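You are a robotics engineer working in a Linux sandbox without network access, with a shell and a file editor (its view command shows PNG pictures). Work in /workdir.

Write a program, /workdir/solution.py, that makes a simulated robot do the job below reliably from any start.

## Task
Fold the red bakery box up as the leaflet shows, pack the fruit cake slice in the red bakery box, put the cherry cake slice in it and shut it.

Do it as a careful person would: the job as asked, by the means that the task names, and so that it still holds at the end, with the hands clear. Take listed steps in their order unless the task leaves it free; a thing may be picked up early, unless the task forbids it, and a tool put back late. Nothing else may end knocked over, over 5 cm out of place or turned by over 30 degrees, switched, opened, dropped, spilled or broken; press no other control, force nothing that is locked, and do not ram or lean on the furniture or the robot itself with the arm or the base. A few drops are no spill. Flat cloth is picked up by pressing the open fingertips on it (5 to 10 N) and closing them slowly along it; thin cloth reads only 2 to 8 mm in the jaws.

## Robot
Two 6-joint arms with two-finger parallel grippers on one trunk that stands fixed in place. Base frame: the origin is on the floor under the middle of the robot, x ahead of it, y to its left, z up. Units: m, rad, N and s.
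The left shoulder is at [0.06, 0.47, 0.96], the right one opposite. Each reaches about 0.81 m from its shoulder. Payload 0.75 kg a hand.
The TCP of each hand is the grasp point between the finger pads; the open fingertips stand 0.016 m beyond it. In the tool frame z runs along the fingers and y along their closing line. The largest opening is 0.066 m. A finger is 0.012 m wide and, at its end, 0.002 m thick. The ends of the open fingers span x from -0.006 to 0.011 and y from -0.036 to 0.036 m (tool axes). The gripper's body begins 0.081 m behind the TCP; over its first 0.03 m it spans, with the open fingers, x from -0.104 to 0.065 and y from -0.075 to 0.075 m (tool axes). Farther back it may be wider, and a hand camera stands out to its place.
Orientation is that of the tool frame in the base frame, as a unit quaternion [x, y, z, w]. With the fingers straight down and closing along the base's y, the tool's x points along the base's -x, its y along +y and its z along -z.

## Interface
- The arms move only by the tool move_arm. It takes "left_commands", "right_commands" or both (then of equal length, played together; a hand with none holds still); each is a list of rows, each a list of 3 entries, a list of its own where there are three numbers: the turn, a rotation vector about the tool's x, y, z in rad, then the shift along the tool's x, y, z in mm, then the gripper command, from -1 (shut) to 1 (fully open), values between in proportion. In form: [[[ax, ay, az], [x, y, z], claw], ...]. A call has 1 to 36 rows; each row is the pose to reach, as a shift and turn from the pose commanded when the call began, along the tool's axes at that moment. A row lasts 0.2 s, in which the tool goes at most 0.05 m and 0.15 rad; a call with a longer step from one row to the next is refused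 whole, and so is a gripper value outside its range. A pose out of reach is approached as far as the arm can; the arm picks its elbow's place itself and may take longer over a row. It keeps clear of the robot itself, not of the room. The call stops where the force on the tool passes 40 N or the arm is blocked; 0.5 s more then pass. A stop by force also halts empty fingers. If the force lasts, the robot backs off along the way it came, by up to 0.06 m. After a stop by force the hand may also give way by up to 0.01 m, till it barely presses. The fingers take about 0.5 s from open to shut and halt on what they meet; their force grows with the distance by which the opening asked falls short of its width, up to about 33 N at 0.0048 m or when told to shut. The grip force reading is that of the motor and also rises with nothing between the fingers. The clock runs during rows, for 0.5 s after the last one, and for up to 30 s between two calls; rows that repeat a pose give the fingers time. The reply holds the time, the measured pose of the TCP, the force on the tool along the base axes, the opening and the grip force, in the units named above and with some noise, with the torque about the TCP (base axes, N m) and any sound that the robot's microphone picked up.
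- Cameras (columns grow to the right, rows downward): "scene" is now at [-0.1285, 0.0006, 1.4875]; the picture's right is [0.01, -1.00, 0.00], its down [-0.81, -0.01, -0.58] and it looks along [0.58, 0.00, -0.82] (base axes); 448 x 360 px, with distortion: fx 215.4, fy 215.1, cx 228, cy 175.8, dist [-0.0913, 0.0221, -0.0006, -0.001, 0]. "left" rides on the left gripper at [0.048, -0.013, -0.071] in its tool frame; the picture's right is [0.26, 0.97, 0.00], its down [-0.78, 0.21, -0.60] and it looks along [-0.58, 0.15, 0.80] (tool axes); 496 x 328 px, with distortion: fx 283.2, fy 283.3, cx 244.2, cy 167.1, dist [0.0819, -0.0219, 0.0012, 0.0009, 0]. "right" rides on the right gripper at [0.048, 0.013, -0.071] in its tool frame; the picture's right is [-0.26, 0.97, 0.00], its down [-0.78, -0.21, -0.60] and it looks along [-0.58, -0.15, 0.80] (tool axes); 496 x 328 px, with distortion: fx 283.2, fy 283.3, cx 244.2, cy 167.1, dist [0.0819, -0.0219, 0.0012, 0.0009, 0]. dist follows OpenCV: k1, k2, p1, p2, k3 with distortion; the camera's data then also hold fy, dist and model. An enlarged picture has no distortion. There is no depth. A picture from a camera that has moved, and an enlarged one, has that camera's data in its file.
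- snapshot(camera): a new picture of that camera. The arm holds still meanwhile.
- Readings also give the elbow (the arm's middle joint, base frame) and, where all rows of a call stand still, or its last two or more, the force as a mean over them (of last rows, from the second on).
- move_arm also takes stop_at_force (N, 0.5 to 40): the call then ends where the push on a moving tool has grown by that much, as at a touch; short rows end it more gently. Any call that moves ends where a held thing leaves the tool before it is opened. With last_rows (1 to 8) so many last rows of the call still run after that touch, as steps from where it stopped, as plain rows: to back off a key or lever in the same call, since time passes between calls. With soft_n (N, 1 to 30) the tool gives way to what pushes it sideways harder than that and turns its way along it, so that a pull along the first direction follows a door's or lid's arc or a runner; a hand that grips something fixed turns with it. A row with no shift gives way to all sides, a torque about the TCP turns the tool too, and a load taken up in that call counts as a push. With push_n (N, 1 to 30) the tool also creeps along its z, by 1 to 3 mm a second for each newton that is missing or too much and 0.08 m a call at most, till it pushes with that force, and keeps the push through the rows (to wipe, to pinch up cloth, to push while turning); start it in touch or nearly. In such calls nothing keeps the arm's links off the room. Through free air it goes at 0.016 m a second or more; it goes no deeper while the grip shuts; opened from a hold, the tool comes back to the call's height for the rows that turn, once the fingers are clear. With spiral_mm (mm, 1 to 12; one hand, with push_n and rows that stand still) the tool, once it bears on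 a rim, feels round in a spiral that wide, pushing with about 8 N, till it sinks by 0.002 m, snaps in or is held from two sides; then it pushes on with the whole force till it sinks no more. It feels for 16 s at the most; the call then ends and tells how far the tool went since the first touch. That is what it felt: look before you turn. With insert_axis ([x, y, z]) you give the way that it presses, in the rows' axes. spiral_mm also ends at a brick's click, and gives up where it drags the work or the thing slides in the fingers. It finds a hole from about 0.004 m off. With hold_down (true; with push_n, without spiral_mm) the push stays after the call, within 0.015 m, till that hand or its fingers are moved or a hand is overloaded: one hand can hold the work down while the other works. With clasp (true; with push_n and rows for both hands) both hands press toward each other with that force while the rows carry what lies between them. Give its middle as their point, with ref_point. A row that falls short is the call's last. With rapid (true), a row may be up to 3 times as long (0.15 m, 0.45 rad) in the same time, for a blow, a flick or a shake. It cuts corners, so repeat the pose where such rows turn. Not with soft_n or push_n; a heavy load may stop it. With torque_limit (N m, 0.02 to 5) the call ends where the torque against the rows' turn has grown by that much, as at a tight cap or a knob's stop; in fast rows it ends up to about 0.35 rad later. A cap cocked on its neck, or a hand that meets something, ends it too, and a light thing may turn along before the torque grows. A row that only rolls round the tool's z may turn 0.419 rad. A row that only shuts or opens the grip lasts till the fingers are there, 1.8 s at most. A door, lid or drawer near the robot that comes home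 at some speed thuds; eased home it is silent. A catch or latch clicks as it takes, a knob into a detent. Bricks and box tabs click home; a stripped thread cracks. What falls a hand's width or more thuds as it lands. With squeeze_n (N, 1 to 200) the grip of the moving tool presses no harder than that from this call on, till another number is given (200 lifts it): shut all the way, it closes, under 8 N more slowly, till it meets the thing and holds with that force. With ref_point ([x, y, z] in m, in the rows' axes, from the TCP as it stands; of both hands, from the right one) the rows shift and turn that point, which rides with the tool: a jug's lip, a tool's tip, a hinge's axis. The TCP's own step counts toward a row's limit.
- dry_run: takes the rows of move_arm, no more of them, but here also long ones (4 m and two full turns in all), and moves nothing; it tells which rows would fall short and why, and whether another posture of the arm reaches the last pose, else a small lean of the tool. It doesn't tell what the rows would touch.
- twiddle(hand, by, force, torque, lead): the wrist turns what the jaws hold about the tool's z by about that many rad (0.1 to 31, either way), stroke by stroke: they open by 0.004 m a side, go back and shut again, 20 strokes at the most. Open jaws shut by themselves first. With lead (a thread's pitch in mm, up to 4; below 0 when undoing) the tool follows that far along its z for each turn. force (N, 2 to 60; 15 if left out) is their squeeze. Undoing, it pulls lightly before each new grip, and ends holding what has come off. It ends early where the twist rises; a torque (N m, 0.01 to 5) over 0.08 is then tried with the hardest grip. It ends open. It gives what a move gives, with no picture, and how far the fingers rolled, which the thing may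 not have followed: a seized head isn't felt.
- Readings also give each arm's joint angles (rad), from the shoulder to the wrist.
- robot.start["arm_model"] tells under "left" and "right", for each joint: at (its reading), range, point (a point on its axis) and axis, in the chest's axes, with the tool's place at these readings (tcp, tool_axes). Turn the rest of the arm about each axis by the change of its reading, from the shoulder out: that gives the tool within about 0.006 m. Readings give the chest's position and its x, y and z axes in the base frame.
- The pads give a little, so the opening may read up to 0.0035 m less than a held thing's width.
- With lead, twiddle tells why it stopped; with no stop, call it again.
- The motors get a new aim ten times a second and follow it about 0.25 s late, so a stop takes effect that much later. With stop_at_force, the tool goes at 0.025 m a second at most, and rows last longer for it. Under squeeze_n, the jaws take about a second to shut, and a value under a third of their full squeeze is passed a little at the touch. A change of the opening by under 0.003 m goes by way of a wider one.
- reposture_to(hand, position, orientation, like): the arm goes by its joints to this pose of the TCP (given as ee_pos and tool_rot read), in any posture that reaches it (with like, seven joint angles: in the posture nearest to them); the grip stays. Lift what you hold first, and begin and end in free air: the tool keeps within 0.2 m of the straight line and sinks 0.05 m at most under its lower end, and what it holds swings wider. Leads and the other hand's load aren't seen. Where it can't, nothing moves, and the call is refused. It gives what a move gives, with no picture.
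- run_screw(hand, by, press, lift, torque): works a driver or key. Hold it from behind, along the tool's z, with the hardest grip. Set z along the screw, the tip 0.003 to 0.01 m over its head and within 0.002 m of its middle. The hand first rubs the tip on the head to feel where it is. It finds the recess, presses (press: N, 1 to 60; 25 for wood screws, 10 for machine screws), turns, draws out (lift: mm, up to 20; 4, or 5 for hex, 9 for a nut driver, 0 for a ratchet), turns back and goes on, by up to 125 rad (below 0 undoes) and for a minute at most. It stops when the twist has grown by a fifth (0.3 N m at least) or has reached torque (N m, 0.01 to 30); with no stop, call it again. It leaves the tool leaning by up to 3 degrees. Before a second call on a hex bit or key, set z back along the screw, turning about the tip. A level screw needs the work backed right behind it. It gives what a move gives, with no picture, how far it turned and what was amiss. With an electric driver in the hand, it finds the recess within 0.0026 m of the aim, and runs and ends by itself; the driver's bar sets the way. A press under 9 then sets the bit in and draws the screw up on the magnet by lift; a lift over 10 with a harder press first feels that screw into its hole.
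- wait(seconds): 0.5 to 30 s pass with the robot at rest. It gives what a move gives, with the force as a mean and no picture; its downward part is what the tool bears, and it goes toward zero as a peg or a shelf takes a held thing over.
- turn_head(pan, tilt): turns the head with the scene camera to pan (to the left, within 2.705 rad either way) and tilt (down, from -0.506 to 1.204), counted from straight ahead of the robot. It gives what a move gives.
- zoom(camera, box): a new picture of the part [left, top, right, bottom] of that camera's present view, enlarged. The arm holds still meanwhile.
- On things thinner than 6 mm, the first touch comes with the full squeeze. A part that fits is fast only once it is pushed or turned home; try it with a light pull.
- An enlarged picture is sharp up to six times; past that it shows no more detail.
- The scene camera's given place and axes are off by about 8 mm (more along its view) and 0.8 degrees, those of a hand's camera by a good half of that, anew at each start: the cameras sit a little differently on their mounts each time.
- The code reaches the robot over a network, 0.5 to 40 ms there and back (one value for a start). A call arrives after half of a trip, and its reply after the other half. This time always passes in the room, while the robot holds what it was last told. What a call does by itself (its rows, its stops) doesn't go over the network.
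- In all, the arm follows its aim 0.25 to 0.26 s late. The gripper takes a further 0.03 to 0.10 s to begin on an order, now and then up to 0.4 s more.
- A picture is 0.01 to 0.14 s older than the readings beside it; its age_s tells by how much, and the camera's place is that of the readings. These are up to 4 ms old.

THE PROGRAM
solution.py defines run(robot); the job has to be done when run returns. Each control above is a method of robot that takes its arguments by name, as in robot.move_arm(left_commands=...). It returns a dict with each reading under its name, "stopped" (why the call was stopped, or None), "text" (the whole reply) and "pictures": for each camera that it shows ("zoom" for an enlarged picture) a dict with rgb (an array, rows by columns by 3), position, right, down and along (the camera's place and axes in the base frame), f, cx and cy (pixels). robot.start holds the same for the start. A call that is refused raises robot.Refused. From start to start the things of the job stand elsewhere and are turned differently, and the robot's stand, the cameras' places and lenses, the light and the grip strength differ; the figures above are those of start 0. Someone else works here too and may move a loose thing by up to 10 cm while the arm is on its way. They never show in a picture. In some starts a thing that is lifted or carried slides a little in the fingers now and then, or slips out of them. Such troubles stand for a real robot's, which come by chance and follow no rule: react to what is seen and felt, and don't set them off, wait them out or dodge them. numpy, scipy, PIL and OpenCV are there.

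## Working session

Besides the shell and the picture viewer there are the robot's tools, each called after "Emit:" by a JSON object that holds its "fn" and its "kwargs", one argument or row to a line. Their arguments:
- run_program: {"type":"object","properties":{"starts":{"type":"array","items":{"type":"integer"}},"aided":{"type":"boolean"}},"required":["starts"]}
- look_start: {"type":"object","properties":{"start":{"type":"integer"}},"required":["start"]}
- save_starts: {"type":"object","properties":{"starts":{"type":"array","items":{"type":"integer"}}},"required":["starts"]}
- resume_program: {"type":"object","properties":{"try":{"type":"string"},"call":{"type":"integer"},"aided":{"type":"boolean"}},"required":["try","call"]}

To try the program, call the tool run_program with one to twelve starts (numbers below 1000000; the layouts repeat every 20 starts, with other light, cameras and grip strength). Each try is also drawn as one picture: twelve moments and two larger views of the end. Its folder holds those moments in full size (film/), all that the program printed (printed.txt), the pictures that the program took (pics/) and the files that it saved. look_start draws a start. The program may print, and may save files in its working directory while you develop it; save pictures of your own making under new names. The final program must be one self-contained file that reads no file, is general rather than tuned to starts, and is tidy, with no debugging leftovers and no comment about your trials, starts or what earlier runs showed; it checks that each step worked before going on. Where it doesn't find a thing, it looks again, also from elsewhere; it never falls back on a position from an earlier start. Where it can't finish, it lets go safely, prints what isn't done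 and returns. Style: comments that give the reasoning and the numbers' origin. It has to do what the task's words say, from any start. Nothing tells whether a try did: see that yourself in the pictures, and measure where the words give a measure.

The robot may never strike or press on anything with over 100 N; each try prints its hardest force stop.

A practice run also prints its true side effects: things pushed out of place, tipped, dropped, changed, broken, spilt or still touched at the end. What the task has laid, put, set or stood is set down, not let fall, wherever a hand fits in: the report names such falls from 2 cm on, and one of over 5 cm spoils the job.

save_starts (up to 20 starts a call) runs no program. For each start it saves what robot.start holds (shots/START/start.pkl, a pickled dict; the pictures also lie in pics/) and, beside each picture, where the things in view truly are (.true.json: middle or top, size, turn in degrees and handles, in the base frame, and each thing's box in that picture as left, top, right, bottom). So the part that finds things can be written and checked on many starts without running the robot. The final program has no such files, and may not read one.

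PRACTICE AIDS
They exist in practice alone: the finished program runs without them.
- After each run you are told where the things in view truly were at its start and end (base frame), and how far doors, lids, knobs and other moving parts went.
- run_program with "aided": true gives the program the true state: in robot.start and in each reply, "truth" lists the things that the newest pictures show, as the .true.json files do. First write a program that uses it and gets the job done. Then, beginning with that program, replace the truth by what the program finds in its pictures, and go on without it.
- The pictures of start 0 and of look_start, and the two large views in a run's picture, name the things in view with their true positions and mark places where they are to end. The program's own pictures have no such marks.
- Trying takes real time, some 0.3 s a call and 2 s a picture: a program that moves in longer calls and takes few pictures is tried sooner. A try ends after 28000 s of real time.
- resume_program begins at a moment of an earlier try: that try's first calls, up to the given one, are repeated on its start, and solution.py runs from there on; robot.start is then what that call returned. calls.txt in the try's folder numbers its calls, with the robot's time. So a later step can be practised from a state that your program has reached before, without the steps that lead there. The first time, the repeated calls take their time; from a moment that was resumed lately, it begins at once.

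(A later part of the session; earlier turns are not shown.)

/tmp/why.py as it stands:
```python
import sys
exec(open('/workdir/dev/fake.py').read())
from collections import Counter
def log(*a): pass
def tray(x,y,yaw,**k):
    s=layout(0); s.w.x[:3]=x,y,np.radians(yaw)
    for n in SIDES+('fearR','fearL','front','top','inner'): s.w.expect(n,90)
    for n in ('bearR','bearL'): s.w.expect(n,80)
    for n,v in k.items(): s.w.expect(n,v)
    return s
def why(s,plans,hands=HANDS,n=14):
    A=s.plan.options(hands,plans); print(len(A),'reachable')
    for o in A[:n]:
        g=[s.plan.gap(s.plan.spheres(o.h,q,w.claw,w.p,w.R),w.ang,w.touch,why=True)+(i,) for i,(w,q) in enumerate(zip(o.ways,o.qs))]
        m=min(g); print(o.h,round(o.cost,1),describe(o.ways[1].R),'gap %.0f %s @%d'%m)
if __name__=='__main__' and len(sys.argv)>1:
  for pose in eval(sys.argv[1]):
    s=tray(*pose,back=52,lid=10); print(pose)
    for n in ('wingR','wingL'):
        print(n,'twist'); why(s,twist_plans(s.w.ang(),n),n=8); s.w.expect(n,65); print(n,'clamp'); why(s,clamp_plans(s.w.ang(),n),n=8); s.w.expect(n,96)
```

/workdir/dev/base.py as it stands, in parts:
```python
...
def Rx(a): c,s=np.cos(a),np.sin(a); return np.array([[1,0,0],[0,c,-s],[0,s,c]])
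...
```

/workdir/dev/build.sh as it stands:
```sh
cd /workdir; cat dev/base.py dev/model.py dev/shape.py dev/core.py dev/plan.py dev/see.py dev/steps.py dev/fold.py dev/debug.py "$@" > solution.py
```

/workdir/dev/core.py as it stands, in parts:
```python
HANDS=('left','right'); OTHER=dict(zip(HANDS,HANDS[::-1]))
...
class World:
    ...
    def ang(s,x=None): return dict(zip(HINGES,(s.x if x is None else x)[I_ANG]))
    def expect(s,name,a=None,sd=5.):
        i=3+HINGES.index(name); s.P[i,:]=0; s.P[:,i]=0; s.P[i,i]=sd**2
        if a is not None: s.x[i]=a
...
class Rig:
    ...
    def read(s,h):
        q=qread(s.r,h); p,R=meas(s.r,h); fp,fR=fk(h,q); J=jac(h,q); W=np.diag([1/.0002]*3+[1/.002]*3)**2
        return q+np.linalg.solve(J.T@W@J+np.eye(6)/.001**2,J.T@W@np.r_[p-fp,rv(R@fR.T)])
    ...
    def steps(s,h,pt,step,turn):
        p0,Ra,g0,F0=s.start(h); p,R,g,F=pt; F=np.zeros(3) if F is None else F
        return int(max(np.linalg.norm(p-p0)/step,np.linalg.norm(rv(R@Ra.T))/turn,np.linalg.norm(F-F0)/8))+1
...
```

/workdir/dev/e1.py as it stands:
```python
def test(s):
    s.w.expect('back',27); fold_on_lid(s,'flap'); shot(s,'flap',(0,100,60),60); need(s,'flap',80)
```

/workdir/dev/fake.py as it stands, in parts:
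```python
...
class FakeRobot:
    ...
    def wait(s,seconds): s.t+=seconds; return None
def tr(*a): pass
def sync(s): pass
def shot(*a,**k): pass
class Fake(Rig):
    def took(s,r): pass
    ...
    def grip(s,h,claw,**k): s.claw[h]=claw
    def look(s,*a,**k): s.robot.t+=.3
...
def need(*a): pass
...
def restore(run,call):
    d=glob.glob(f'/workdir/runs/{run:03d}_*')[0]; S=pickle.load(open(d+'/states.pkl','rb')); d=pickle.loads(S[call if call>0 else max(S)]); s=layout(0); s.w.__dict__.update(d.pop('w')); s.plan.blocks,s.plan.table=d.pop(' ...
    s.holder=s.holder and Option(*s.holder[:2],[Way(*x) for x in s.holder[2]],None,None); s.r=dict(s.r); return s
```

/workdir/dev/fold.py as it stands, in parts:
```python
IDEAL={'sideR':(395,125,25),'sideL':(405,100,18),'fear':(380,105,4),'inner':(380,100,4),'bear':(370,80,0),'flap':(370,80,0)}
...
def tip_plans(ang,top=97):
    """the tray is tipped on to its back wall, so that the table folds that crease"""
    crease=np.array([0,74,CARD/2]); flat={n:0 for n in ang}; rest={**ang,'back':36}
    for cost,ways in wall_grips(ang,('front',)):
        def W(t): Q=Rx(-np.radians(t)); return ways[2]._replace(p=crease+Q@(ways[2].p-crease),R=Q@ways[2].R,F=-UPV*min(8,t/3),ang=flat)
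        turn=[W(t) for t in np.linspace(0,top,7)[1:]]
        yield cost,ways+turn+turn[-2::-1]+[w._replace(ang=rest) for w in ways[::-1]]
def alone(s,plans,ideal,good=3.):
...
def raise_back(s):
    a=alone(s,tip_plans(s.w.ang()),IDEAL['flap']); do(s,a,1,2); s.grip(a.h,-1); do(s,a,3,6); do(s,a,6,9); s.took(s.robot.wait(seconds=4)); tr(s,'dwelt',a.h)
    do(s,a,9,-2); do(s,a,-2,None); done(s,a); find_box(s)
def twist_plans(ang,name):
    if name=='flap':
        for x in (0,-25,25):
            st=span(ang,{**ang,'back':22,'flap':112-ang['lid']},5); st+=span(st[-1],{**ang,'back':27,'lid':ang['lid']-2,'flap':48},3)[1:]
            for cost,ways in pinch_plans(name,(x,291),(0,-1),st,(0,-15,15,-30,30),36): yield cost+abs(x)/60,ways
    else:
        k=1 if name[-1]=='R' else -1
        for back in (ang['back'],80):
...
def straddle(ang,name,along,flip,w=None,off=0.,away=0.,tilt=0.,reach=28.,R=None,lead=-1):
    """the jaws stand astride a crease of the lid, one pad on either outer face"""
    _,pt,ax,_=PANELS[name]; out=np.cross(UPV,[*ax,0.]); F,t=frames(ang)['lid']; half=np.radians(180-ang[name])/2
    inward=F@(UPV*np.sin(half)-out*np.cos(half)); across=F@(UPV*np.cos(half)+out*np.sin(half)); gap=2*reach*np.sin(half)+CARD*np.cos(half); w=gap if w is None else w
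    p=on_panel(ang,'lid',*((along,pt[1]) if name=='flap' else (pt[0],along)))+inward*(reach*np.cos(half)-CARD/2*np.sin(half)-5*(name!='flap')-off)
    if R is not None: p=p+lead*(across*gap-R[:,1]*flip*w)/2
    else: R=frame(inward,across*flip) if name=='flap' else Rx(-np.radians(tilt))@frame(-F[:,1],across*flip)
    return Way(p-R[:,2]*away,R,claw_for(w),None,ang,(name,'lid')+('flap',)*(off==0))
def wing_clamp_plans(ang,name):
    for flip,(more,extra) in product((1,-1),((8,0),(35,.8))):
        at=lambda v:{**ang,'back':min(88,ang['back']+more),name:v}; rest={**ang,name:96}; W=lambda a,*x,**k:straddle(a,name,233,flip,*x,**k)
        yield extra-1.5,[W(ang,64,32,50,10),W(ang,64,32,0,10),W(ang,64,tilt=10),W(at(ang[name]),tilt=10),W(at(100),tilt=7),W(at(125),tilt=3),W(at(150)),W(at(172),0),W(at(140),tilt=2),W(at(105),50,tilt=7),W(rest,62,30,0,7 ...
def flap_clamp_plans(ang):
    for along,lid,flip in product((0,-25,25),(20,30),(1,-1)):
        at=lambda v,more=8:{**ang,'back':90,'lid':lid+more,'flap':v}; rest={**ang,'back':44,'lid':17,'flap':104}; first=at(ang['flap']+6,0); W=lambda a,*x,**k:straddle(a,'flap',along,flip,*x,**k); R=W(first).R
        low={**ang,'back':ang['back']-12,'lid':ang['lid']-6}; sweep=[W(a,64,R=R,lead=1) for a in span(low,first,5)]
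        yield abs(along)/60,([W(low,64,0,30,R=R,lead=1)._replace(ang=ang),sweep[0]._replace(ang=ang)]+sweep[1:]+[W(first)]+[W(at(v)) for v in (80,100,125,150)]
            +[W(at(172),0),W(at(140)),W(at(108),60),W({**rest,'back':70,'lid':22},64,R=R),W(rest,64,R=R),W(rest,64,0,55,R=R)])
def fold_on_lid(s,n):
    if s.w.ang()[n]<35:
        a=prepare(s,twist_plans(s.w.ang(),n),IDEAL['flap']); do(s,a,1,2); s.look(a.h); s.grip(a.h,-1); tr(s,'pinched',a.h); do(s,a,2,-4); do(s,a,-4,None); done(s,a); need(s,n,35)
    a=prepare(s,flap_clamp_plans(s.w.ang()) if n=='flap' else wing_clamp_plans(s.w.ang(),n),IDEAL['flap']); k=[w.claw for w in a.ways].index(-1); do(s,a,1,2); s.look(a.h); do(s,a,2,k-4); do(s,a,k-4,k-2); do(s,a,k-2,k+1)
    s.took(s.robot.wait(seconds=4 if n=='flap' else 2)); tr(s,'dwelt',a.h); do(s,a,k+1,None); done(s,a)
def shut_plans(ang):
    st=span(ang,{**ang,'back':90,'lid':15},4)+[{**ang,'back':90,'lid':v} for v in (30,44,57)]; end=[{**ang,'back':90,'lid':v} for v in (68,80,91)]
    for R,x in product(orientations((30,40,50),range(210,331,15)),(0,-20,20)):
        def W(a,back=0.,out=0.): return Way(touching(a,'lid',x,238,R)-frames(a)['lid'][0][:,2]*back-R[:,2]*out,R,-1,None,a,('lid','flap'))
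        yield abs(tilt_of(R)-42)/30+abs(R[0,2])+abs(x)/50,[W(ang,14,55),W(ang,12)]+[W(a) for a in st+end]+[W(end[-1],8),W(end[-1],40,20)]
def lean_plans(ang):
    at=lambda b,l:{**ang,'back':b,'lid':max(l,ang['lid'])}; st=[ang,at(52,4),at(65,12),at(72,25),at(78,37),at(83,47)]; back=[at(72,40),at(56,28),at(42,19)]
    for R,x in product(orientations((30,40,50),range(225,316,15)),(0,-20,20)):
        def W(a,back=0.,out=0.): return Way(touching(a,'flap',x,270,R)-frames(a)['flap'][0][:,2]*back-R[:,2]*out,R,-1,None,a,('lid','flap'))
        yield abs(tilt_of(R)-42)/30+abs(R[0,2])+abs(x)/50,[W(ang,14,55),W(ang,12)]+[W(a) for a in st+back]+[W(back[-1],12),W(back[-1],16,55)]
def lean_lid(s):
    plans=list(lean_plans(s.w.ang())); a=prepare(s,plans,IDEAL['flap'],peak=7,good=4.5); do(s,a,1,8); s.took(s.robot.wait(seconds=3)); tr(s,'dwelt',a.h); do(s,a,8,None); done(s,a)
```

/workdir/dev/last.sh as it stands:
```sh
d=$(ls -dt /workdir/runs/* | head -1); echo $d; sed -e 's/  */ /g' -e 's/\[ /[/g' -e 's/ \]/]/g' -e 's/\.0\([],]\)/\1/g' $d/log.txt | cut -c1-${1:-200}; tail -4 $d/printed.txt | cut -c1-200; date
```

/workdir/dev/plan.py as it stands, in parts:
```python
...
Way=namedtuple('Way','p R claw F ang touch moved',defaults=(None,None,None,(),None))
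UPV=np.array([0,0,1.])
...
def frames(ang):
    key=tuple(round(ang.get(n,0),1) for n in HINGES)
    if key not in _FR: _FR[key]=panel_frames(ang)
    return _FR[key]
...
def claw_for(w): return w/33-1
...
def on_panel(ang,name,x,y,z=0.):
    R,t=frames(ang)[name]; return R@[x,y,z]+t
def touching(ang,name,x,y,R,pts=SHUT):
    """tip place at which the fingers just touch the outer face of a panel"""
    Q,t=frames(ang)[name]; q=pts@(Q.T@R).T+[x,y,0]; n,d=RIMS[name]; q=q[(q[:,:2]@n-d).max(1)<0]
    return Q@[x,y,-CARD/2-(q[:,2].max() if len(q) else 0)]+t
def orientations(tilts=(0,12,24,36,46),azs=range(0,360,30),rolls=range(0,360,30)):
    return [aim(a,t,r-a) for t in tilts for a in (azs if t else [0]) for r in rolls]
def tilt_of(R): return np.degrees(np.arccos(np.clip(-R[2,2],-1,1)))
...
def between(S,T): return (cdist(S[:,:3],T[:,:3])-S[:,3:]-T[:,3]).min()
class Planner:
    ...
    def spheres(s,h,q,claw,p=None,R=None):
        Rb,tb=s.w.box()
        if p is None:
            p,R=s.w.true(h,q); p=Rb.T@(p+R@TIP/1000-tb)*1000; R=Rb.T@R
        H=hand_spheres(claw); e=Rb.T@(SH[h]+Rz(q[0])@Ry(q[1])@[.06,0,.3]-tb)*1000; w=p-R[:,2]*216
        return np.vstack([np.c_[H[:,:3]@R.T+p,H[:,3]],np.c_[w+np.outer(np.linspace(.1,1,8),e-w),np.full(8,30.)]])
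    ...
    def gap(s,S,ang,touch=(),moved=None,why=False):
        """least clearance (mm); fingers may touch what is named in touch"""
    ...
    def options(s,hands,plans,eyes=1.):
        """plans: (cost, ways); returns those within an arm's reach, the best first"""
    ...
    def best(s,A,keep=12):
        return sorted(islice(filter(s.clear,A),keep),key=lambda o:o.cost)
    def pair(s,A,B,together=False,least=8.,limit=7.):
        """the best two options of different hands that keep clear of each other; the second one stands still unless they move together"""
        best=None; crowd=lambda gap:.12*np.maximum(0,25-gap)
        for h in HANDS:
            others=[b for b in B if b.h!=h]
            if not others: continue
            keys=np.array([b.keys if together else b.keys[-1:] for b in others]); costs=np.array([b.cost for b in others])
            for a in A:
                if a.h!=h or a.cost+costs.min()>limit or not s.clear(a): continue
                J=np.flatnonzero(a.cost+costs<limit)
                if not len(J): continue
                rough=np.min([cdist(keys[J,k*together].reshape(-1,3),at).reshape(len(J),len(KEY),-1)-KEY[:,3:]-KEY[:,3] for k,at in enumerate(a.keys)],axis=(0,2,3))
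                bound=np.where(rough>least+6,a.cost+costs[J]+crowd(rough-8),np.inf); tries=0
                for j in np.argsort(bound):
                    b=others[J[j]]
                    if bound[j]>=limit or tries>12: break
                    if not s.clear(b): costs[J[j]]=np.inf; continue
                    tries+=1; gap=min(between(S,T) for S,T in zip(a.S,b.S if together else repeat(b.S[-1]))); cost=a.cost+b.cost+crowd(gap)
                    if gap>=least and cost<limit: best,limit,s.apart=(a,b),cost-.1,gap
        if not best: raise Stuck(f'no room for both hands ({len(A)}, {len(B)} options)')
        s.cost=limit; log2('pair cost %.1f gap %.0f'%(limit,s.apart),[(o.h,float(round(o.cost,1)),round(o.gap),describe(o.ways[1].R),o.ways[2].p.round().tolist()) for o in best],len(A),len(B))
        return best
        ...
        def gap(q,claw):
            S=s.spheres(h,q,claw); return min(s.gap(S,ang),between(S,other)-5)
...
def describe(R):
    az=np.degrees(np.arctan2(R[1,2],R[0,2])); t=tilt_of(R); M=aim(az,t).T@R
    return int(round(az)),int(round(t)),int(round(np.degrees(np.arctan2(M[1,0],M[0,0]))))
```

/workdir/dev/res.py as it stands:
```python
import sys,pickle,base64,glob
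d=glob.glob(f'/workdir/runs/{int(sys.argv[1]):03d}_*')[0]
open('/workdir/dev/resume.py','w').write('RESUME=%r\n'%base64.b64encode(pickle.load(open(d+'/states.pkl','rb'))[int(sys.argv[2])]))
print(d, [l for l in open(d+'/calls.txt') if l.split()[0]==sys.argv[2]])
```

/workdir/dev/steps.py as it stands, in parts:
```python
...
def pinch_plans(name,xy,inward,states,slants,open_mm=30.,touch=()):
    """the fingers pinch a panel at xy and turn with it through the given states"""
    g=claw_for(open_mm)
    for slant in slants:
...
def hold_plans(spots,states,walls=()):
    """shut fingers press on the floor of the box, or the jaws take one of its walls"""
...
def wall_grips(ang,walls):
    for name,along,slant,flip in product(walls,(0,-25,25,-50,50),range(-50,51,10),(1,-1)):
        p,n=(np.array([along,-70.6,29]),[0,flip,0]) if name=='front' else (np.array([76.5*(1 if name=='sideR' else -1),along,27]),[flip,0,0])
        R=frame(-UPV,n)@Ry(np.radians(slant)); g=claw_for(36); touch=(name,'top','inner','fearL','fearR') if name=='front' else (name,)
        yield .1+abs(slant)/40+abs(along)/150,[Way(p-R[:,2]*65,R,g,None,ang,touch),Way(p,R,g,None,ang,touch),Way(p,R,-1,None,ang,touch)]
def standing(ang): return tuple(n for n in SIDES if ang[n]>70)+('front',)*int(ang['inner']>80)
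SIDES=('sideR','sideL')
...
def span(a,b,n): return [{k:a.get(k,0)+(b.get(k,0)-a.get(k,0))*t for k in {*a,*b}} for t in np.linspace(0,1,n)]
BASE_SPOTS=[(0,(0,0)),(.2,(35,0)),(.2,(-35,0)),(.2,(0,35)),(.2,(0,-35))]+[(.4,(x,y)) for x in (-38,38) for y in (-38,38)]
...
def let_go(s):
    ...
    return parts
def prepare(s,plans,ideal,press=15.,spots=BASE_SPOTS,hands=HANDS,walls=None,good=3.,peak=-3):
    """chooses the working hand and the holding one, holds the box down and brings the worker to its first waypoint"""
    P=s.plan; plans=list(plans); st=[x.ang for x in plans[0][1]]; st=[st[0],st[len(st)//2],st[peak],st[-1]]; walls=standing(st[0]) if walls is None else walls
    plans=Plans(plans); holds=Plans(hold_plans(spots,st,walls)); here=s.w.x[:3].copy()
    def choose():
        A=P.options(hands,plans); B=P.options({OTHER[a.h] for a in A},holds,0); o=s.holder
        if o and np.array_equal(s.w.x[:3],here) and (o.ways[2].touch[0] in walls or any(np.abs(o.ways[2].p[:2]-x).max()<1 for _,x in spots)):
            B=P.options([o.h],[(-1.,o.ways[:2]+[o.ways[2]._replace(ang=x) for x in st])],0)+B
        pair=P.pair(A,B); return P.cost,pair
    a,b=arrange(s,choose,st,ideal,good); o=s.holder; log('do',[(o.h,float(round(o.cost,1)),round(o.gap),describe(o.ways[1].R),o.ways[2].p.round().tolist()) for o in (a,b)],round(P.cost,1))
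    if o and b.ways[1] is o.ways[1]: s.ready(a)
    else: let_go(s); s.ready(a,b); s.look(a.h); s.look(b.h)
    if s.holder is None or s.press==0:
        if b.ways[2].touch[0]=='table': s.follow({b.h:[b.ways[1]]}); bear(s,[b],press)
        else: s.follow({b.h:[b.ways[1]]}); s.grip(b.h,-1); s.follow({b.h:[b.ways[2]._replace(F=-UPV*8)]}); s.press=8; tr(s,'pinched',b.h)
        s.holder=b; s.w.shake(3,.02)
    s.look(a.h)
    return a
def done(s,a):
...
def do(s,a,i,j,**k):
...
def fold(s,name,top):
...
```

```bash
cd /workdir; sed -i 's/\[Way(p-R\[:,2\]\*65,R,g,None,ang,touch),Way(p,R,g,None,ang,touch)/[Way(p+UPV*55,R,g,None,ang,touch),Way(p,R,g,None,ang,touch)/' dev/steps.py; cat > /tmp/a.py <<'E'
exec(open('/tmp/why.py').read())
def log(*a): print(*a)
s=restore(57,243); s.w.expect('back',27); plans=list(flap_clamp_plans(s.w.ang()))
st=[x.ang for x in plans[0][1]]; st=[st[0],st[6],st[8],st[-1]]
B=s.plan.options(['right'],hold_plans(BASE_SPOTS,st,standing(st[0])),0); A=s.plan.best(s.plan.options(['left'],plans),30)
R=[]
for b in B:
    S=[s.plan.spheres(b.h,q,w.claw,w.p,w.R) for w,q in zip(b.ways,b.qs)]
    g=min(s.plan.gap(x,w.ang,w.touch,why=True)+(i,) for i,(w,x) in enumerate(zip(b.ways,S)))
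    if g[0]>0: R.append((round(g[0]),g[1:],round(b.cost,1),b.ways[2].touch[0],describe(b.ways[2].R),b.ways[2].p.round(),round(min(between(x,S[-1]) for x in A[0].S))))
for r in sorted(R,key=lambda r:-r[0])[:14]: print(r)
E
OMP_NUM_THREADS=1 python /tmp/a.py
```

```text
(8, ('flap', 4), np.float64(1.1), 'table', (90, 24, 180), array([-35.,   0.,   5.]), -39)
(8, ('flap', 4), np.float64(1.4), 'front', (0, 30, 0), array([ 25., -71.,  29.]), -24)
(8, ('flap', 4), np.float64(1.5), 'front', (0, 20, 180), array([ 25., -71.,  29.]), -34)
(8, ('flap', 4), np.float64(1.6), 'front', (0, 30, 180), array([ 50., -71.,  29.]), -26)
(8, ('flap', 4), np.float64(1.7), 'front', (0, 30, 0), array([ 50., -71.,  29.]), -32)
(5, ('flap', 4), np.float64(1.4), 'front', (0, 10, 180), array([  0., -71.,  29.]), -39)
(4, ('flap', 4), np.float64(0.9), 'front', (0, 20, 0), array([  0., -71.,  29.]), -20)
(4, ('wingL', 4), np.float64(1.4), 'front', (0, 30, 180), array([ 25., -71.,  29.]), -22)
(4, ('flap', 4), np.float64(1.5), 'front', (0, 20, 0), array([ 25., -71.,  29.]), -40)
(4, ('top', 1), np.float64(2.0), 'front', (0, 50, 180), array([ 25., -71.,  29.]), 12)
(4, ('flap', 4), np.float64(2.5), 'sideL', (90, 50, 0), array([-76.,   0.,  27.]), -2)
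(3, ('flap', 4), np.float64(1.4), 'front', (0, 10, 0), array([  0., -71.,  29.]), -42)
(3, ('top', 1), np.float64(2.1), 'sideL', (90, 40, 0), array([-76., -25.,  27.]), -6)
(2, ('wingL', 4), np.float64(1.7), 'front', (0, 40, 180), array([ 25., -71.,  29.]), 4)
```

```bash
cd /workdir; python - <<'E'
s=open('dev/fold.py').read()
i=s.index('def flap_clamp_plans'); j=s.index('def fold_on_lid')
s=s[:i]+'''def flap_clamp_plans(ang):
    at=lambda b,l,f:{**ang,'back':b,'lid':l,'flap':f}; rest=at(44,17,104); first=at(88,20,ang['flap']+6); low=at(ang['back']-12,ang['lid']-6,ang['flap'])
    for along,flip in product((0,-15,15,-30,30),(1,-1)):
        W=lambda a,*x,**k:straddle(a,'flap',along,flip,*x,**k); R=W(first).R; sweep=[W(a,64,R=R,lead=1) for a in span(low,first,5)]
        yield abs(along)/60,([W(low,64,0,30,R=R,lead=1)._replace(ang=ang),sweep[0]._replace(ang=ang)]+sweep[1:]+[W(first)]+[W(at(*x)) for x in ((90,24,80),(86,23,100),(74,21,125),(63,20,150))]
            +[W(at(55,19,172),0),W(at(55,19,140)),W(at(55,19,108),60),W(rest,64,R=R),W(rest,64,0,55,R=R)])
'''+s[j:]
open('dev/fold.py','w').write(s)
E
cat > /tmp/a.py <<'E'
exec(open('/tmp/why.py').read())
def log(*a): print(*a)
s=restore(57,243); s.w.expect('back',27); why(s,flap_clamp_plans(s.w.ang()),n=4); fold_on_lid(s,'flap')
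E
OMP_NUM_THREADS=1 python /tmp/a.py; sh dev/build.sh dev/resume.py dev/e1.py
```

```text
5 reachable
left 0.7 (-90, 46, -90) gap -8 leaflet @1
left 0.9 (-90, 46, -90) gap 1 leaflet @1
left 1.1 (-90, 46, -90) gap -18 leaflet @1
left 1.1 (-90, 46, -90) gap 13 leaflet @1
do [('left', 1.3, 13, (-90, 46, -90), [-30.0, 237.0, 132.0]), ('right', 0.1, 11, (0, 30, 180), [0.0, -71.0, 29.0])] 1.3
```

Emit:
{"fn": "resume_program", "kwargs": {
  "try": "057_start0",
  "call": 243,
  "aided": true
}}

```text
start 0: the program ran to its end; ended at 425 s after 11 calls; force stops 0; side effects: sb box front is still touched; sb box inner is still touched; picture: runs/058_start0/film.png
truly, at the start (base frame, m): red bakery box middle [0.351, 0.151, 0.741], turned 32.0 degrees; fruit cake slice middle [0.536, -0.107, 0.76], turned -56.0 degrees; red bakery box inside top [0.35, 0.153, 0.743], turned 32.0 degrees; cherry cake slice middle [0.613, -0.061, 0.76], turned -63.0 degrees; red bakery box back wall middle [0.298, 0.236, 0.741], turned to -0.0 degrees (shut 90.0, open 0.0); red bakery box left side middle [0.264, 0.097, 0.741], turned to -0.0 degrees (shut 90.0, open 0.0); red bakery box left back ear middle [0.212, 0.182, 0.741], turned to 0.0 degrees (shut 90.0, open 0.0); red bakery box front wall middle [0.404, 0.067, 0.741], turned to -0.0 degrees (shut 90.0, open 0.0); red bakery box right side middle [0.438, 0.205, 0.741], turned to -0.0 degrees (shut 90.0, open 0.0); red bakery box right back ear middle [0.385, 0.29, 0.741], turned to 0.0 degrees (shut 90.0, open 0.0); red bakery box left front ear middle [0.317, 0.013, 0.741], turned to -0.0 degrees (shut 90.0, open 0.0); red bakery box wall top middle [0.419, 0.042, 0.741], turned to -0.0 degrees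 (shut 90.0, open 0.0); red bakery box lid middle [0.248, 0.316, 0.741], turned to 0.0 degrees (shut 90.0, open 0.0); red bakery box right front ear middle [0.49, 0.12, 0.741], turned to -0.0 degrees (shut 90.0, open 0.0); red bakery box inner wall middle [0.434, 0.018, 0.741], turned to 0.0 degrees (shut 90.0, open 0.0); red bakery box right lid wing middle [0.324, 0.367, 0.741], turned to 0.0 degrees (shut 90.0, open 0.0)
truly, at the end (base frame, m): red bakery box middle [0.382, 0.107, 0.741], turned 3.0 degrees; fruit cake slice middle [0.536, -0.108, 0.76], turned -56.0 degrees; red bakery box inside top [0.381, 0.108, 0.743], turned 3.0 degrees; cherry cake slice middle [0.613, -0.062, 0.76], turned -63.0 degrees; red bakery box wall top middle [0.385, 0.036, 0.793], turned to 78.3 degrees (shut 90.0, open 0.0); red bakery box inner wall middle [0.385, 0.039, 0.769], turned to 102.1 degrees (shut 90.0, open 0.0); red bakery box front wall middle [0.385, 0.032, 0.767], turned to 89.7 degrees (shut 90.0, open 0.0); red bakery box lid flap middle [0.373, 0.279, 0.906], turned to 47.2 degrees (shut 90.0, open 0.0); red bakery box right front ear middle [0.433, 0.038, 0.767], turned to 89.6 degrees (shut 90.0, open 0.0); red bakery box left side middle [0.304, 0.103, 0.767], turned to 88.6 degrees (shut 90.0, open 0.0); red bakery box right side middle [0.458, 0.11, 0.767], turned to 89.2 degrees (shut 90.0, open 0.0); red bakery box lid middle [0.374, 0.257, 0.824], turned to 40.9 degrees (shut 90.0, open 0.0); red bakery box left lid wing middle [0.306, 0.238, 0.835], turned to 97.8 degrees (shut 90.0, open 0.0); red bakery box left back ear middle [0.329, 0.18, 0.768], turned to 80.5 degrees (shut 90.0, open 0.0); red bakery box right back ear middle [0.426, 0.182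, 0.767], turned to 84.3 degrees (shut 90.0, open 0.0); red bakery box right lid wing middle [0.444, 0.245, 0.835], turned to 97.2 degrees (shut 90.0, open 0.0)
truly, parts that move: red bakery box back wall turns from 90 (shut) to 0 (open) degrees: -0 at the start, -0 to 82.1 on the way, 23.5 at the end; red bakery box left side turns from 90 (shut) to 0 (open) degrees: -0 at the start, -0 to 88.7 on the way, 88.6 at the end; red bakery box left back ear turns from 90 (shut) to 0 (open) degrees: 0 at the start, 0 to 86.4 on the way, 80.5 at the end; red bakery box front wall turns from 90 (shut) to 0 (open) degrees: -0 at the start, -0 to 89.8 on the way, 89.7 at the end; red bakery box right side turns from 90 (shut) to 0 (open) degrees: -0 at the start, -0 to 89.3 on the way, 89.2 at the end; red bakery box right back ear turns from 90 (shut) to 0 (open) degrees: 0 at the start, 0 to 89 on the way, 84.3 at the end; red bakery box left front ear turns from 90 (shut) to 0 (open) degrees: -0 at the start, -0 to -0 on the way, -0 at the end; red bakery box wall top turns from 90 (shut) to 0 (open) degrees: -0 at the start, -0 to 78.3 on the way, 78.3 at the end
```

```bash
cd /workdir; sh dev/last.sh 170
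```

```text
/workdir/runs/058_start0
do [('left', 1.3, 13, (-90, 46, -90), [-30, 237, 132]), ('right', 0.1, 11, (0, 30, 180), [0, -71, 29])] 1.3
#246 1:2 aim [-30. 283. 73.3] sideR=89 sideL=88 bearR=84 front=90 top=77 inner=103 back=27 lid=15 wingR=97 wingL=98 flap=46 <382 107 2 t0> [-31.1 283.6 70.7] F[4 2 5] w64
#248 2:7 aim [-30. 25.3 176.5] bearR=89 back=82 lid=29 <381 107 3 t0> [-29.7 26.1 177.4] F[-5 5 -4] w51.8
#249 7:9 aim [-30. 25.3 163.9] back=77 lid=39 flap=72 <382 107 3 t0> [-29. 23. 168.1] F[-2 2 -5] w38.4
#250 9:12 aim [-30. 131.9 149.9] bearR=84 back=9 lid=78 flap=53 [-29.5 130.4 150.6] F[10 -6 0] w0.1
#251 dwelt flap=51 [-29.8 132. 150.3] F[9 -5 -1] w0.1
#252 12:None aim [-30. 183.1 193.7] back=24 lid=41 flap=47 [-31.8 181.8 191.1] F[0 -1 -8] w63.7
tion.py", line 976, in test
 s.w.expect('back',27); fold_on_lid(s,'flap'); shot(s,'flap',(0,100,60),60); need(s,'flap',80)
 ~~~~^^^^^^^^^^^^^
 File "solution.py", line 973, in need
 if a is not None and a<v: raise Stuck(f'{n} {a}')
 ^^^^^^^^^^^^^^^^^^^^^^^
<run_path>.Stuck: flap 47.2

70 424.4 {'move_arm': [6, 52], 'snapshot': [3, 3], 'wait': [1, 12], 'zoom': [1, 1]}
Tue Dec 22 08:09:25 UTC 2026
```

```bash
cd /workdir; python - <<'E'
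s=open('dev/fold.py').read()
i=s.index('def flap_clamp_plans'); j=s.index('def shut_plans')
s=s[:i]+'''def flap_plans(ang):
    """the pinched flap is stood up while the lid is laid back on the table; the outer finger then presses it over"""
    flat=lambda v:{**ang,'back':0,'lid':0,'flap':v}; d=np.array([0,-1.,0]); rest={**ang,'back':5,'lid':3,'flap':102}
    for x in (0,-15,15):
        for cost,ways in pinch_plans('flap',(x,291),(0,-1),span(ang,flat(96),6),(0,-10,10,-20,20),36):
            def W(a,push=0.,up=0.): R=ways[-3].R; return Way(on_panel(a,'flap',x,294,-CARD/2)+d*20+UPV*up,Rx(np.radians(-6))@R,claw_for(40),-UPV*push,a,('flap','lid','table'))
            yield cost+abs(x)/60,[w._replace(touch=('flap','lid')) for w in ways[:-2]]+[W(flat(96)),W(flat(112),2),W(flat(130),7),W(flat(150),14),W(flat(172),20),W(flat(145),4),W(flat(120)),W(rest),W(rest,0,55)]
def fold_flap(s):
    a=prepare(s,flap_plans(s.w.ang()),IDEAL['flap']); do(s,a,1,2); s.look(a.h); s.grip(a.h,-1); do(s,a,2,8); do(s,a,8,11); do(s,a,11,13); s.took(s.robot.wait(seconds=4)); tr(s,'dwelt',a.h); do(s,a,13,None); done(s,a)
def fold_wing(s,n):
    if s.w.ang()[n]<35:
        a=prepare(s,twist_plans(s.w.ang(),n),IDEAL['flap']); do(s,a,1,2); s.look(a.h); s.grip(a.h,-1); tr(s,'pinched',a.h); do(s,a,2,-4); do(s,a,-4,None); done(s,a); need(s,n,35)
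    a=prepare(s,wing_clamp_plans(s.w.ang(),n),IDEAL['flap']); do(s,a,1,2); s.look(a.h); do(s,a,2,5); do(s,a,5,8)
    s.took(s.robot.wait(seconds=2)); tr(s,'dwelt',a.h); do(s,a,8,None); done(s,a)
'''+s[j:]
i=s.index("    if name=='flap':\n        for x in (0,-25,25):"); j=s.index('def straddle')
s=s[:i]+'''    k=1 if name[-1]=='R' else -1
    for back in (ang['back'],80):
        st=span(ang,{**ang,'back':back,name:112},6); st+=span(st[-1],{**ang,name:56},3)[1:]
        for cost,ways in pinch_plans(name,(101*k,232),(0,-1),st,-k*np.arange(10,41,5),30,('lid',)): yield cost-1.5+.8*(back==80),ways
'''+s[j:]
open('dev/fold.py','w').write(s)
E
cat > /tmp/a.py <<'E'
exec(open('/tmp/why.py').read())
def log(*a): print(*a)
s=restore(57,235); print({k:round(v) for k,v in s.w.ang().items()}); why(s,flap_plans(s.w.ang()),n=4); print([(describe(w.R),w.p.round()) for w in s.plan.options(HANDS,flap_plans(s.w.ang()))[0].ways[6:]]); fold_flap(s)
E
OMP_NUM_THREADS=1 python /tmp/a.py; cat > dev/e1.py <<'E'
def test(s):
    sync(s); fold_flap(s); shot(s,'flap',(0,100,60),60); need(s,'flap',80); raise_back(s); shot(s,'tipped',(0,100,60),60); tr(s,'end')
E
python dev/res.py 57 235; sh dev/build.sh dev/resume.py dev/e1.py
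```

```text
{'sideR': 89, 'sideL': 89, 'fearR': 90, 'fearL': 90, 'bearR': 86, 'bearL': 85, 'front': 90, 'top': 77, 'inner': 103, 'back': 45, 'lid': 17, 'wingR': 97, 'wingL': 96, 'flap': 1}
12 reachable
left 0.4 (-90, 27, -90) gap 35 table @7
left 0.5 (-111, 29, -109) gap 35 table @7
left 0.6 (-90, 27, -90) gap 32 wingR @12
left 0.7 (-90, 27, -90) gap 35 table @7
[((-90, 1, -90), array([  0., 260.,  67.])), ((90, 6, 90), array([  0., 260.,  29.])), ((90, 0, 90), array([  0., 241.,  32.])), ((90, 0, 90), array([  0., 233.,  31.])), ((90, 0, 90), array([  0., 225.,  26.])), ((90, 0, 90), array([  0., 217.,  18.])), ((90, 0, 90), array([  0., 213.,   7.])), ((90, 0, 90), array([  0., 219.,  20.])), ((90, 0, 90), array([  0., 229.,  29.])), ((90, 0, 90), array([  0., 233.,  55.])), ((90, 0, 90), array([  0., 233., 110.]))]
do [('left', 0.4, 35, (-90, 27, -90), [0.0, 188.0, 184.0]), ('right', -0.6, 25, (0, 30, 180), [0.0, -71.0, 29.0])] -0.3
/workdir/runs/057_start0 ['235 393.3 s zoom\n']
```

Emit:
{"fn": "resume_program", "kwargs": {
  "try": "057_start0",
  "call": 235,
  "aided": true
}}

```text
start 0: the program ran to its end; ended at 436 s after 25 calls; force stops 0; side effects: none; picture: runs/059_start0/film.png
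truly, at the start (base frame, m): red bakery box middle [0.351, 0.151, 0.741], turned 32.0 degrees; fruit cake slice middle [0.536, -0.107, 0.76], turned -56.0 degrees; red bakery box inside top [0.35, 0.153, 0.743], turned 32.0 degrees; cherry cake slice middle [0.613, -0.061, 0.76], turned -63.0 degrees; red bakery box back wall middle [0.298, 0.236, 0.741], turned to -0.0 degrees (shut 90.0, open 0.0); red bakery box left side middle [0.264, 0.097, 0.741], turned to -0.0 degrees (shut 90.0, open 0.0); red bakery box left back ear middle [0.212, 0.182, 0.741], turned to 0.0 degrees (shut 90.0, open 0.0); red bakery box front wall middle [0.404, 0.067, 0.741], turned to -0.0 degrees (shut 90.0, open 0.0); red bakery box right side middle [0.438, 0.205, 0.741], turned to -0.0 degrees (shut 90.0, open 0.0); red bakery box right back ear middle [0.385, 0.29, 0.741], turned to 0.0 degrees (shut 90.0, open 0.0); red bakery box left front ear middle [0.317, 0.013, 0.741], turned to -0.0 degrees (shut 90.0, open 0.0); red bakery box wall top middle [0.419, 0.042, 0.741], turned to -0.0 degrees (shut 90.0, open 0.0); red bakery box lid middle [0.248, 0.316, 0.741], turned to 0.0 degrees (shut 90.0, open 0.0); red bakery box right front ear middle [0.49, 0.12, 0.741], turned to -0.0 degrees (shut 90.0, open 0.0); red bakery box inner wall middle [0.434, 0.018, 0.741], turned to 0.0 degrees (shut 90.0, open 0.0); red bakery box right lid wing middle [0.324, 0.367, 0.741], turned to 0.0 degrees (shut 90.0, open 0.0)
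truly, at the end (base frame, m): red bakery box middle [0.378, 0.109, 0.741], turned 3.0 degrees; fruit cake slice middle [0.536, -0.108, 0.76], turned -56.0 degrees; red bakery box inside top [0.378, 0.11, 0.743], turned 3.0 degrees; cherry cake slice middle [0.613, -0.062, 0.76], turned -63.0 degrees; red bakery box wall top middle [0.382, 0.038, 0.794], turned to 72.5 degrees (shut 90.0, open 0.0); red bakery box inner wall middle [0.382, 0.041, 0.769], turned to 106.3 degrees (shut 90.0, open 0.0); red bakery box front wall middle [0.382, 0.034, 0.767], turned to 89.7 degrees (shut 90.0, open 0.0); red bakery box left front ear middle [0.334, 0.035, 0.768], turned to 89.6 degrees (shut 90.0, open 0.0); red bakery box right side middle [0.455, 0.112, 0.767], turned to 89.1 degrees (shut 90.0, open 0.0); red bakery box left side middle [0.301, 0.105, 0.767], turned to 88.6 degrees (shut 90.0, open 0.0); red bakery box right back ear middle [0.423, 0.184, 0.767], turned to 84.9 degrees (shut 90.0, open 0.0); red bakery box left back ear middle [0.326, 0.18, 0.768], turned to 84.2 degrees (shut 90.0, open 0.0); red bakery box back wall middle [0.374, 0.203, 0.757], turned to 37.6 degrees (shut 90.0, open 0.0); red bakery box right lid wing middle [0.44, 0.263, 0.838], turned to 97.2 degrees (shut 90.0, open 0.0); red bakery box lid middle [0.37, 0.271, 0.822], turned to 8.3 degrees (shut 90.0, open 0.0); red bakery box left lid wing middle [0.302, 0.256, 0.838], turned to 97.9 degrees (shut 90.0, open 0.0)
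truly, parts that move: red bakery box back wall turns from 90 (shut) to 0 (open) degrees: -0 at the start, -0.1 to 91.3 on the way, 37.6 at the end; red bakery box left side turns from 90 (shut) to 0 (open) degrees: -0 at the start, -0 to 88.7 on the way, 88.6 at the end; red bakery box left back ear turns from 90 (shut) to 0 (open) degrees: 0 at the start, 0 to 109.2 on the way, 84.2 at the end; red bakery box front wall turns from 90 (shut) to 0 (open) degrees: -0 at the start, -0 to 90.5 on the way, 89.7 at the end; red bakery box right side turns from 90 (shut) to 0 (open) degrees: -0 at the start, -0 to 89.3 on the way, 89.1 at the end; red bakery box right back ear turns from 90 (shut) to 0 (open) degrees: 0 at the start, 0 to 109.1 on the way, 84.9 at the end; red bakery box left front ear turns from 90 (shut) to 0 (open) degrees: -0 at the start, -0 to 89.6 on the way, 89.6 at the end; red bakery box wall top turns from 90 (shut) to 0 (open) degrees: -0 at the start, -0 to 77.9 on the way, 72.5 at the end
```

```bash
cd /workdir; sh dev/last.sh 170
```

```text
/workdir/runs/059_start0
do [('left', 0.4, 35, (-90, 27, -90), [0, 187, 184]), ('right', -0.6, 25, (0, 30, 180), [0, -71, 29])] -0.3
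#238 1:2 aim [0. 187.2 184.4] sideR=89 sideL=89 fearR=90 bearR=86 bearL=85 front=90 top=77 inner=103 lid=18 wingR=97 wingL=98 <382 107 2 t0> [-0.5 187.1 182.4] F[2 0 6] w
#241 2:8 aim [0. 260.3 29.1] bearR=84 bearL=80 lid=1 flap=95 [-1.3 260.6 28.4] F[-11 4 5] w1.8
#242 8:11 aim [0. 224.6 26.1] flap=127 <382 107 3 t0> [-2.3 230.1 21.] F[-11 10 6] w40.4
#243 11:13 aim [0. 212.9 7.3] flap=172 [-2.5 219.2 5.6] F[-10 13 26] w41.4
#244 dwelt <382 107 2 t0> [-2.2 219. 5.6] F[-9 11 27] w41.5
#245 13:None aim [0. 232.5 109.6] lid=4 flap=100 <382 107 3 t0> [-0. 233. 107.4] F[-2 0 -8] w39.8
alone left 0.9 35 (0, 0, 0) [0. -71. 29.]
#251 1:2 aim [0. -70.6 29.] inner=102 back=3 <381 107 2 t0> [-1.5 -67.8 25.] F[2 -1 4] w35.9
#253 3:6 aim [0. -1.2 128.] bearL=84 inner=104 back=35 lid=10 <375 145 2 t43> [-3.1 1.9 123.1] F[9 -6 -2] w8.8
#254 6:9 aim [0. 118.9 141.7] bearR=94 bearL=93 back=91 <372 202 2 t92> [-1.2 119. 146.] F[-11 1 24] w9.2
#255 dwelt bearR=109 bearL=109 [-1.1 119.5 145.5] F[-5 -1 22] w9.2
#256 9:-2 aim [0. -70.6 29.] bearR=85 bearL=84 top=72 inner=108 back=38 <378 109 3 t1> [-1.6 -69.6 26.1] F[-13 17 3] w8.2
#257 -2:None aim [0. -70.6 84.] inner=106 <378 109 3 t0> [-1.4 -70.1 81.9] F[-1 1 -8] w36.3
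box off [-2.3 0.2 -1.4] 0.96 0.03
#260 end fearL=90 
126 435.5 {'move_arm': [15, 90], 'snapshot': [5, 6], 'wait': [2, 27], 'zoom': [3, 3]}
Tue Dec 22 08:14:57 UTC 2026
```

```bash
cd /workdir; python - <<'E'
s=open('dev/fold.py').read()
i=s.index('def shut_plans'); j=s.index('def lean_plans')
s=s[:i]+'''def shut_plans(ang):
    at=lambda b,l:{**ang,'back':b,'lid':max(l,ang['lid'])}; st=[ang]+[at(*x) for x in ((55,9),(68,14),(77,27),(83,39),(87,50),(88,62),(89,72),(90,82),(90,90))]
    for R,x in product(orientations((32,40,48),range(225,316,15)),(0,-20,20)):
        def W(a,back=0.,out=0.,F=None): return Way(touching(a,'lid',x,243,R)-frames(a)['lid'][0][:,2]*back-R[:,2]*out,R,-1,F,a,('lid','flap'))
        yield abs(tilt_of(R)-42)/30+abs(R[0,2])+abs(x)/50,[W(ang,20,55),W(ang,18)]+[W(a) for a in st]+[W(st[-1],F=-UPV*10),W(st[-1],8),W(st[-1],45,20)]
def shut(s):
    a=prepare(s,shut_plans(s.w.ang()),IDEAL['flap'],held=7,walls=SIDES,spots=[],good=4.5); do(s,a,1,6); do(s,a,6,8); shot(s,'half'); let_go(s); tr(s,'let go')
    for i in range(8,13): do(s,a,i,i+1)
    shot(s,'shut'); s.took(s.robot.wait(seconds=3)); tr(s,'dwelt',a.h); do(s,a,13,14); do(s,a,14,None); s.took(s.robot.wait(seconds=2)); tr(s,'free',a.h); shot(s,'free')
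'''+s[j:]
s=s.replace("yield cost,ways+turn+turn[-2::-1]+[w._replace(ang=rest) for w in ways[::-1]]","yield cost,ways+turn+turn[-2::-1]+[W(0)._replace(R=Rx(np.radians(t))@ways[2].R,F=-UPV*10,ang=rest) for t in (0,8,8)]+[w._replace(ang=rest) for w in ways[::-1]]")
s=s.replace("IDEAL['flap'],peak=7,good=4.5)","IDEAL['flap'],held=7,good=4.5)")
open('dev/fold.py','w').write(s)
s=open('dev/steps.py').read()
s=s.replace("good=3.,peak=-3):","good=3.,held=None):").replace("st=[st[0],st[len(st)//2],st[peak],st[-1]]","st=st[:held and held+1]; st=[st[0],st[len(st)//2],st[-3],st[-1]]")
s=s.replace("[Way(p+UPV*55,R,g,None,ang,touch)","[Way(p+(UPV*55 if name=='front' else -R[:,2]*65),R,g,None,ang,touch)")
s=s.replace("product(walls,(0,-25,25,-50,50),","product(walls,(0,-12,12,-25,25,-50,50),")
s=s.replace("pair=P.pair(A,B); return","pair=P.pair(A,B,upto=held and held+1); return")
open('dev/steps.py','w').write(s)
s=open('dev/plan.py').read()
s=s.replace("least=8.,limit=7.):","least=8.,limit=7.,upto=None):").replace("for k,at in enumerate(a.keys)]","for k,at in enumerate(a.keys[:upto])]").replace("zip(a.S,b.S if together","zip(a.S[:upto],b.S if together")
open('dev/plan.py','w').write(s)
E
cat > /tmp/a.py <<'E'
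exec(open('/tmp/why.py').read())
def log(*a): print(*a)
s=restore(59,259); s.w.expect('flap',100); print({k:round(v) for k,v in s.w.ang().items()}); shut(s)
E
OMP_NUM_THREADS=1 python /tmp/a.py; cat > dev/e1.py <<'E'
def test(s):
    sync(s); shut(s)
E
python dev/res.py 59 259; sh dev/build.sh dev/resume.py dev/e1.py
```

```text
{'sideR': 89, 'sideL': 88, 'fearR': 90, 'fearL': 90, 'bearR': 85, 'bearL': 84, 'front': 90, 'top': 73, 'inner': 106, 'back': 38, 'lid': 8, 'wingR': 97, 'wingL': 98, 'flap': 100}
/workdir/runs/059_start0 ['259 435.7 s zoom\n']Traceback (most recent call last):
  File "/tmp/a.py", line 3, in <module>
    s=restore(59,259); s.w.expect('flap',100); print({k:round(v) for k,v in s.w.ang().items()}); shut(s)
                                                                                                 ~~~~^^^
  File "<string>", line 914, in shut
  File "<string>", line 763, in prepare
  File "<string>", line 752, in arrange
Stuck: no place for the box at which both hands reach it
```

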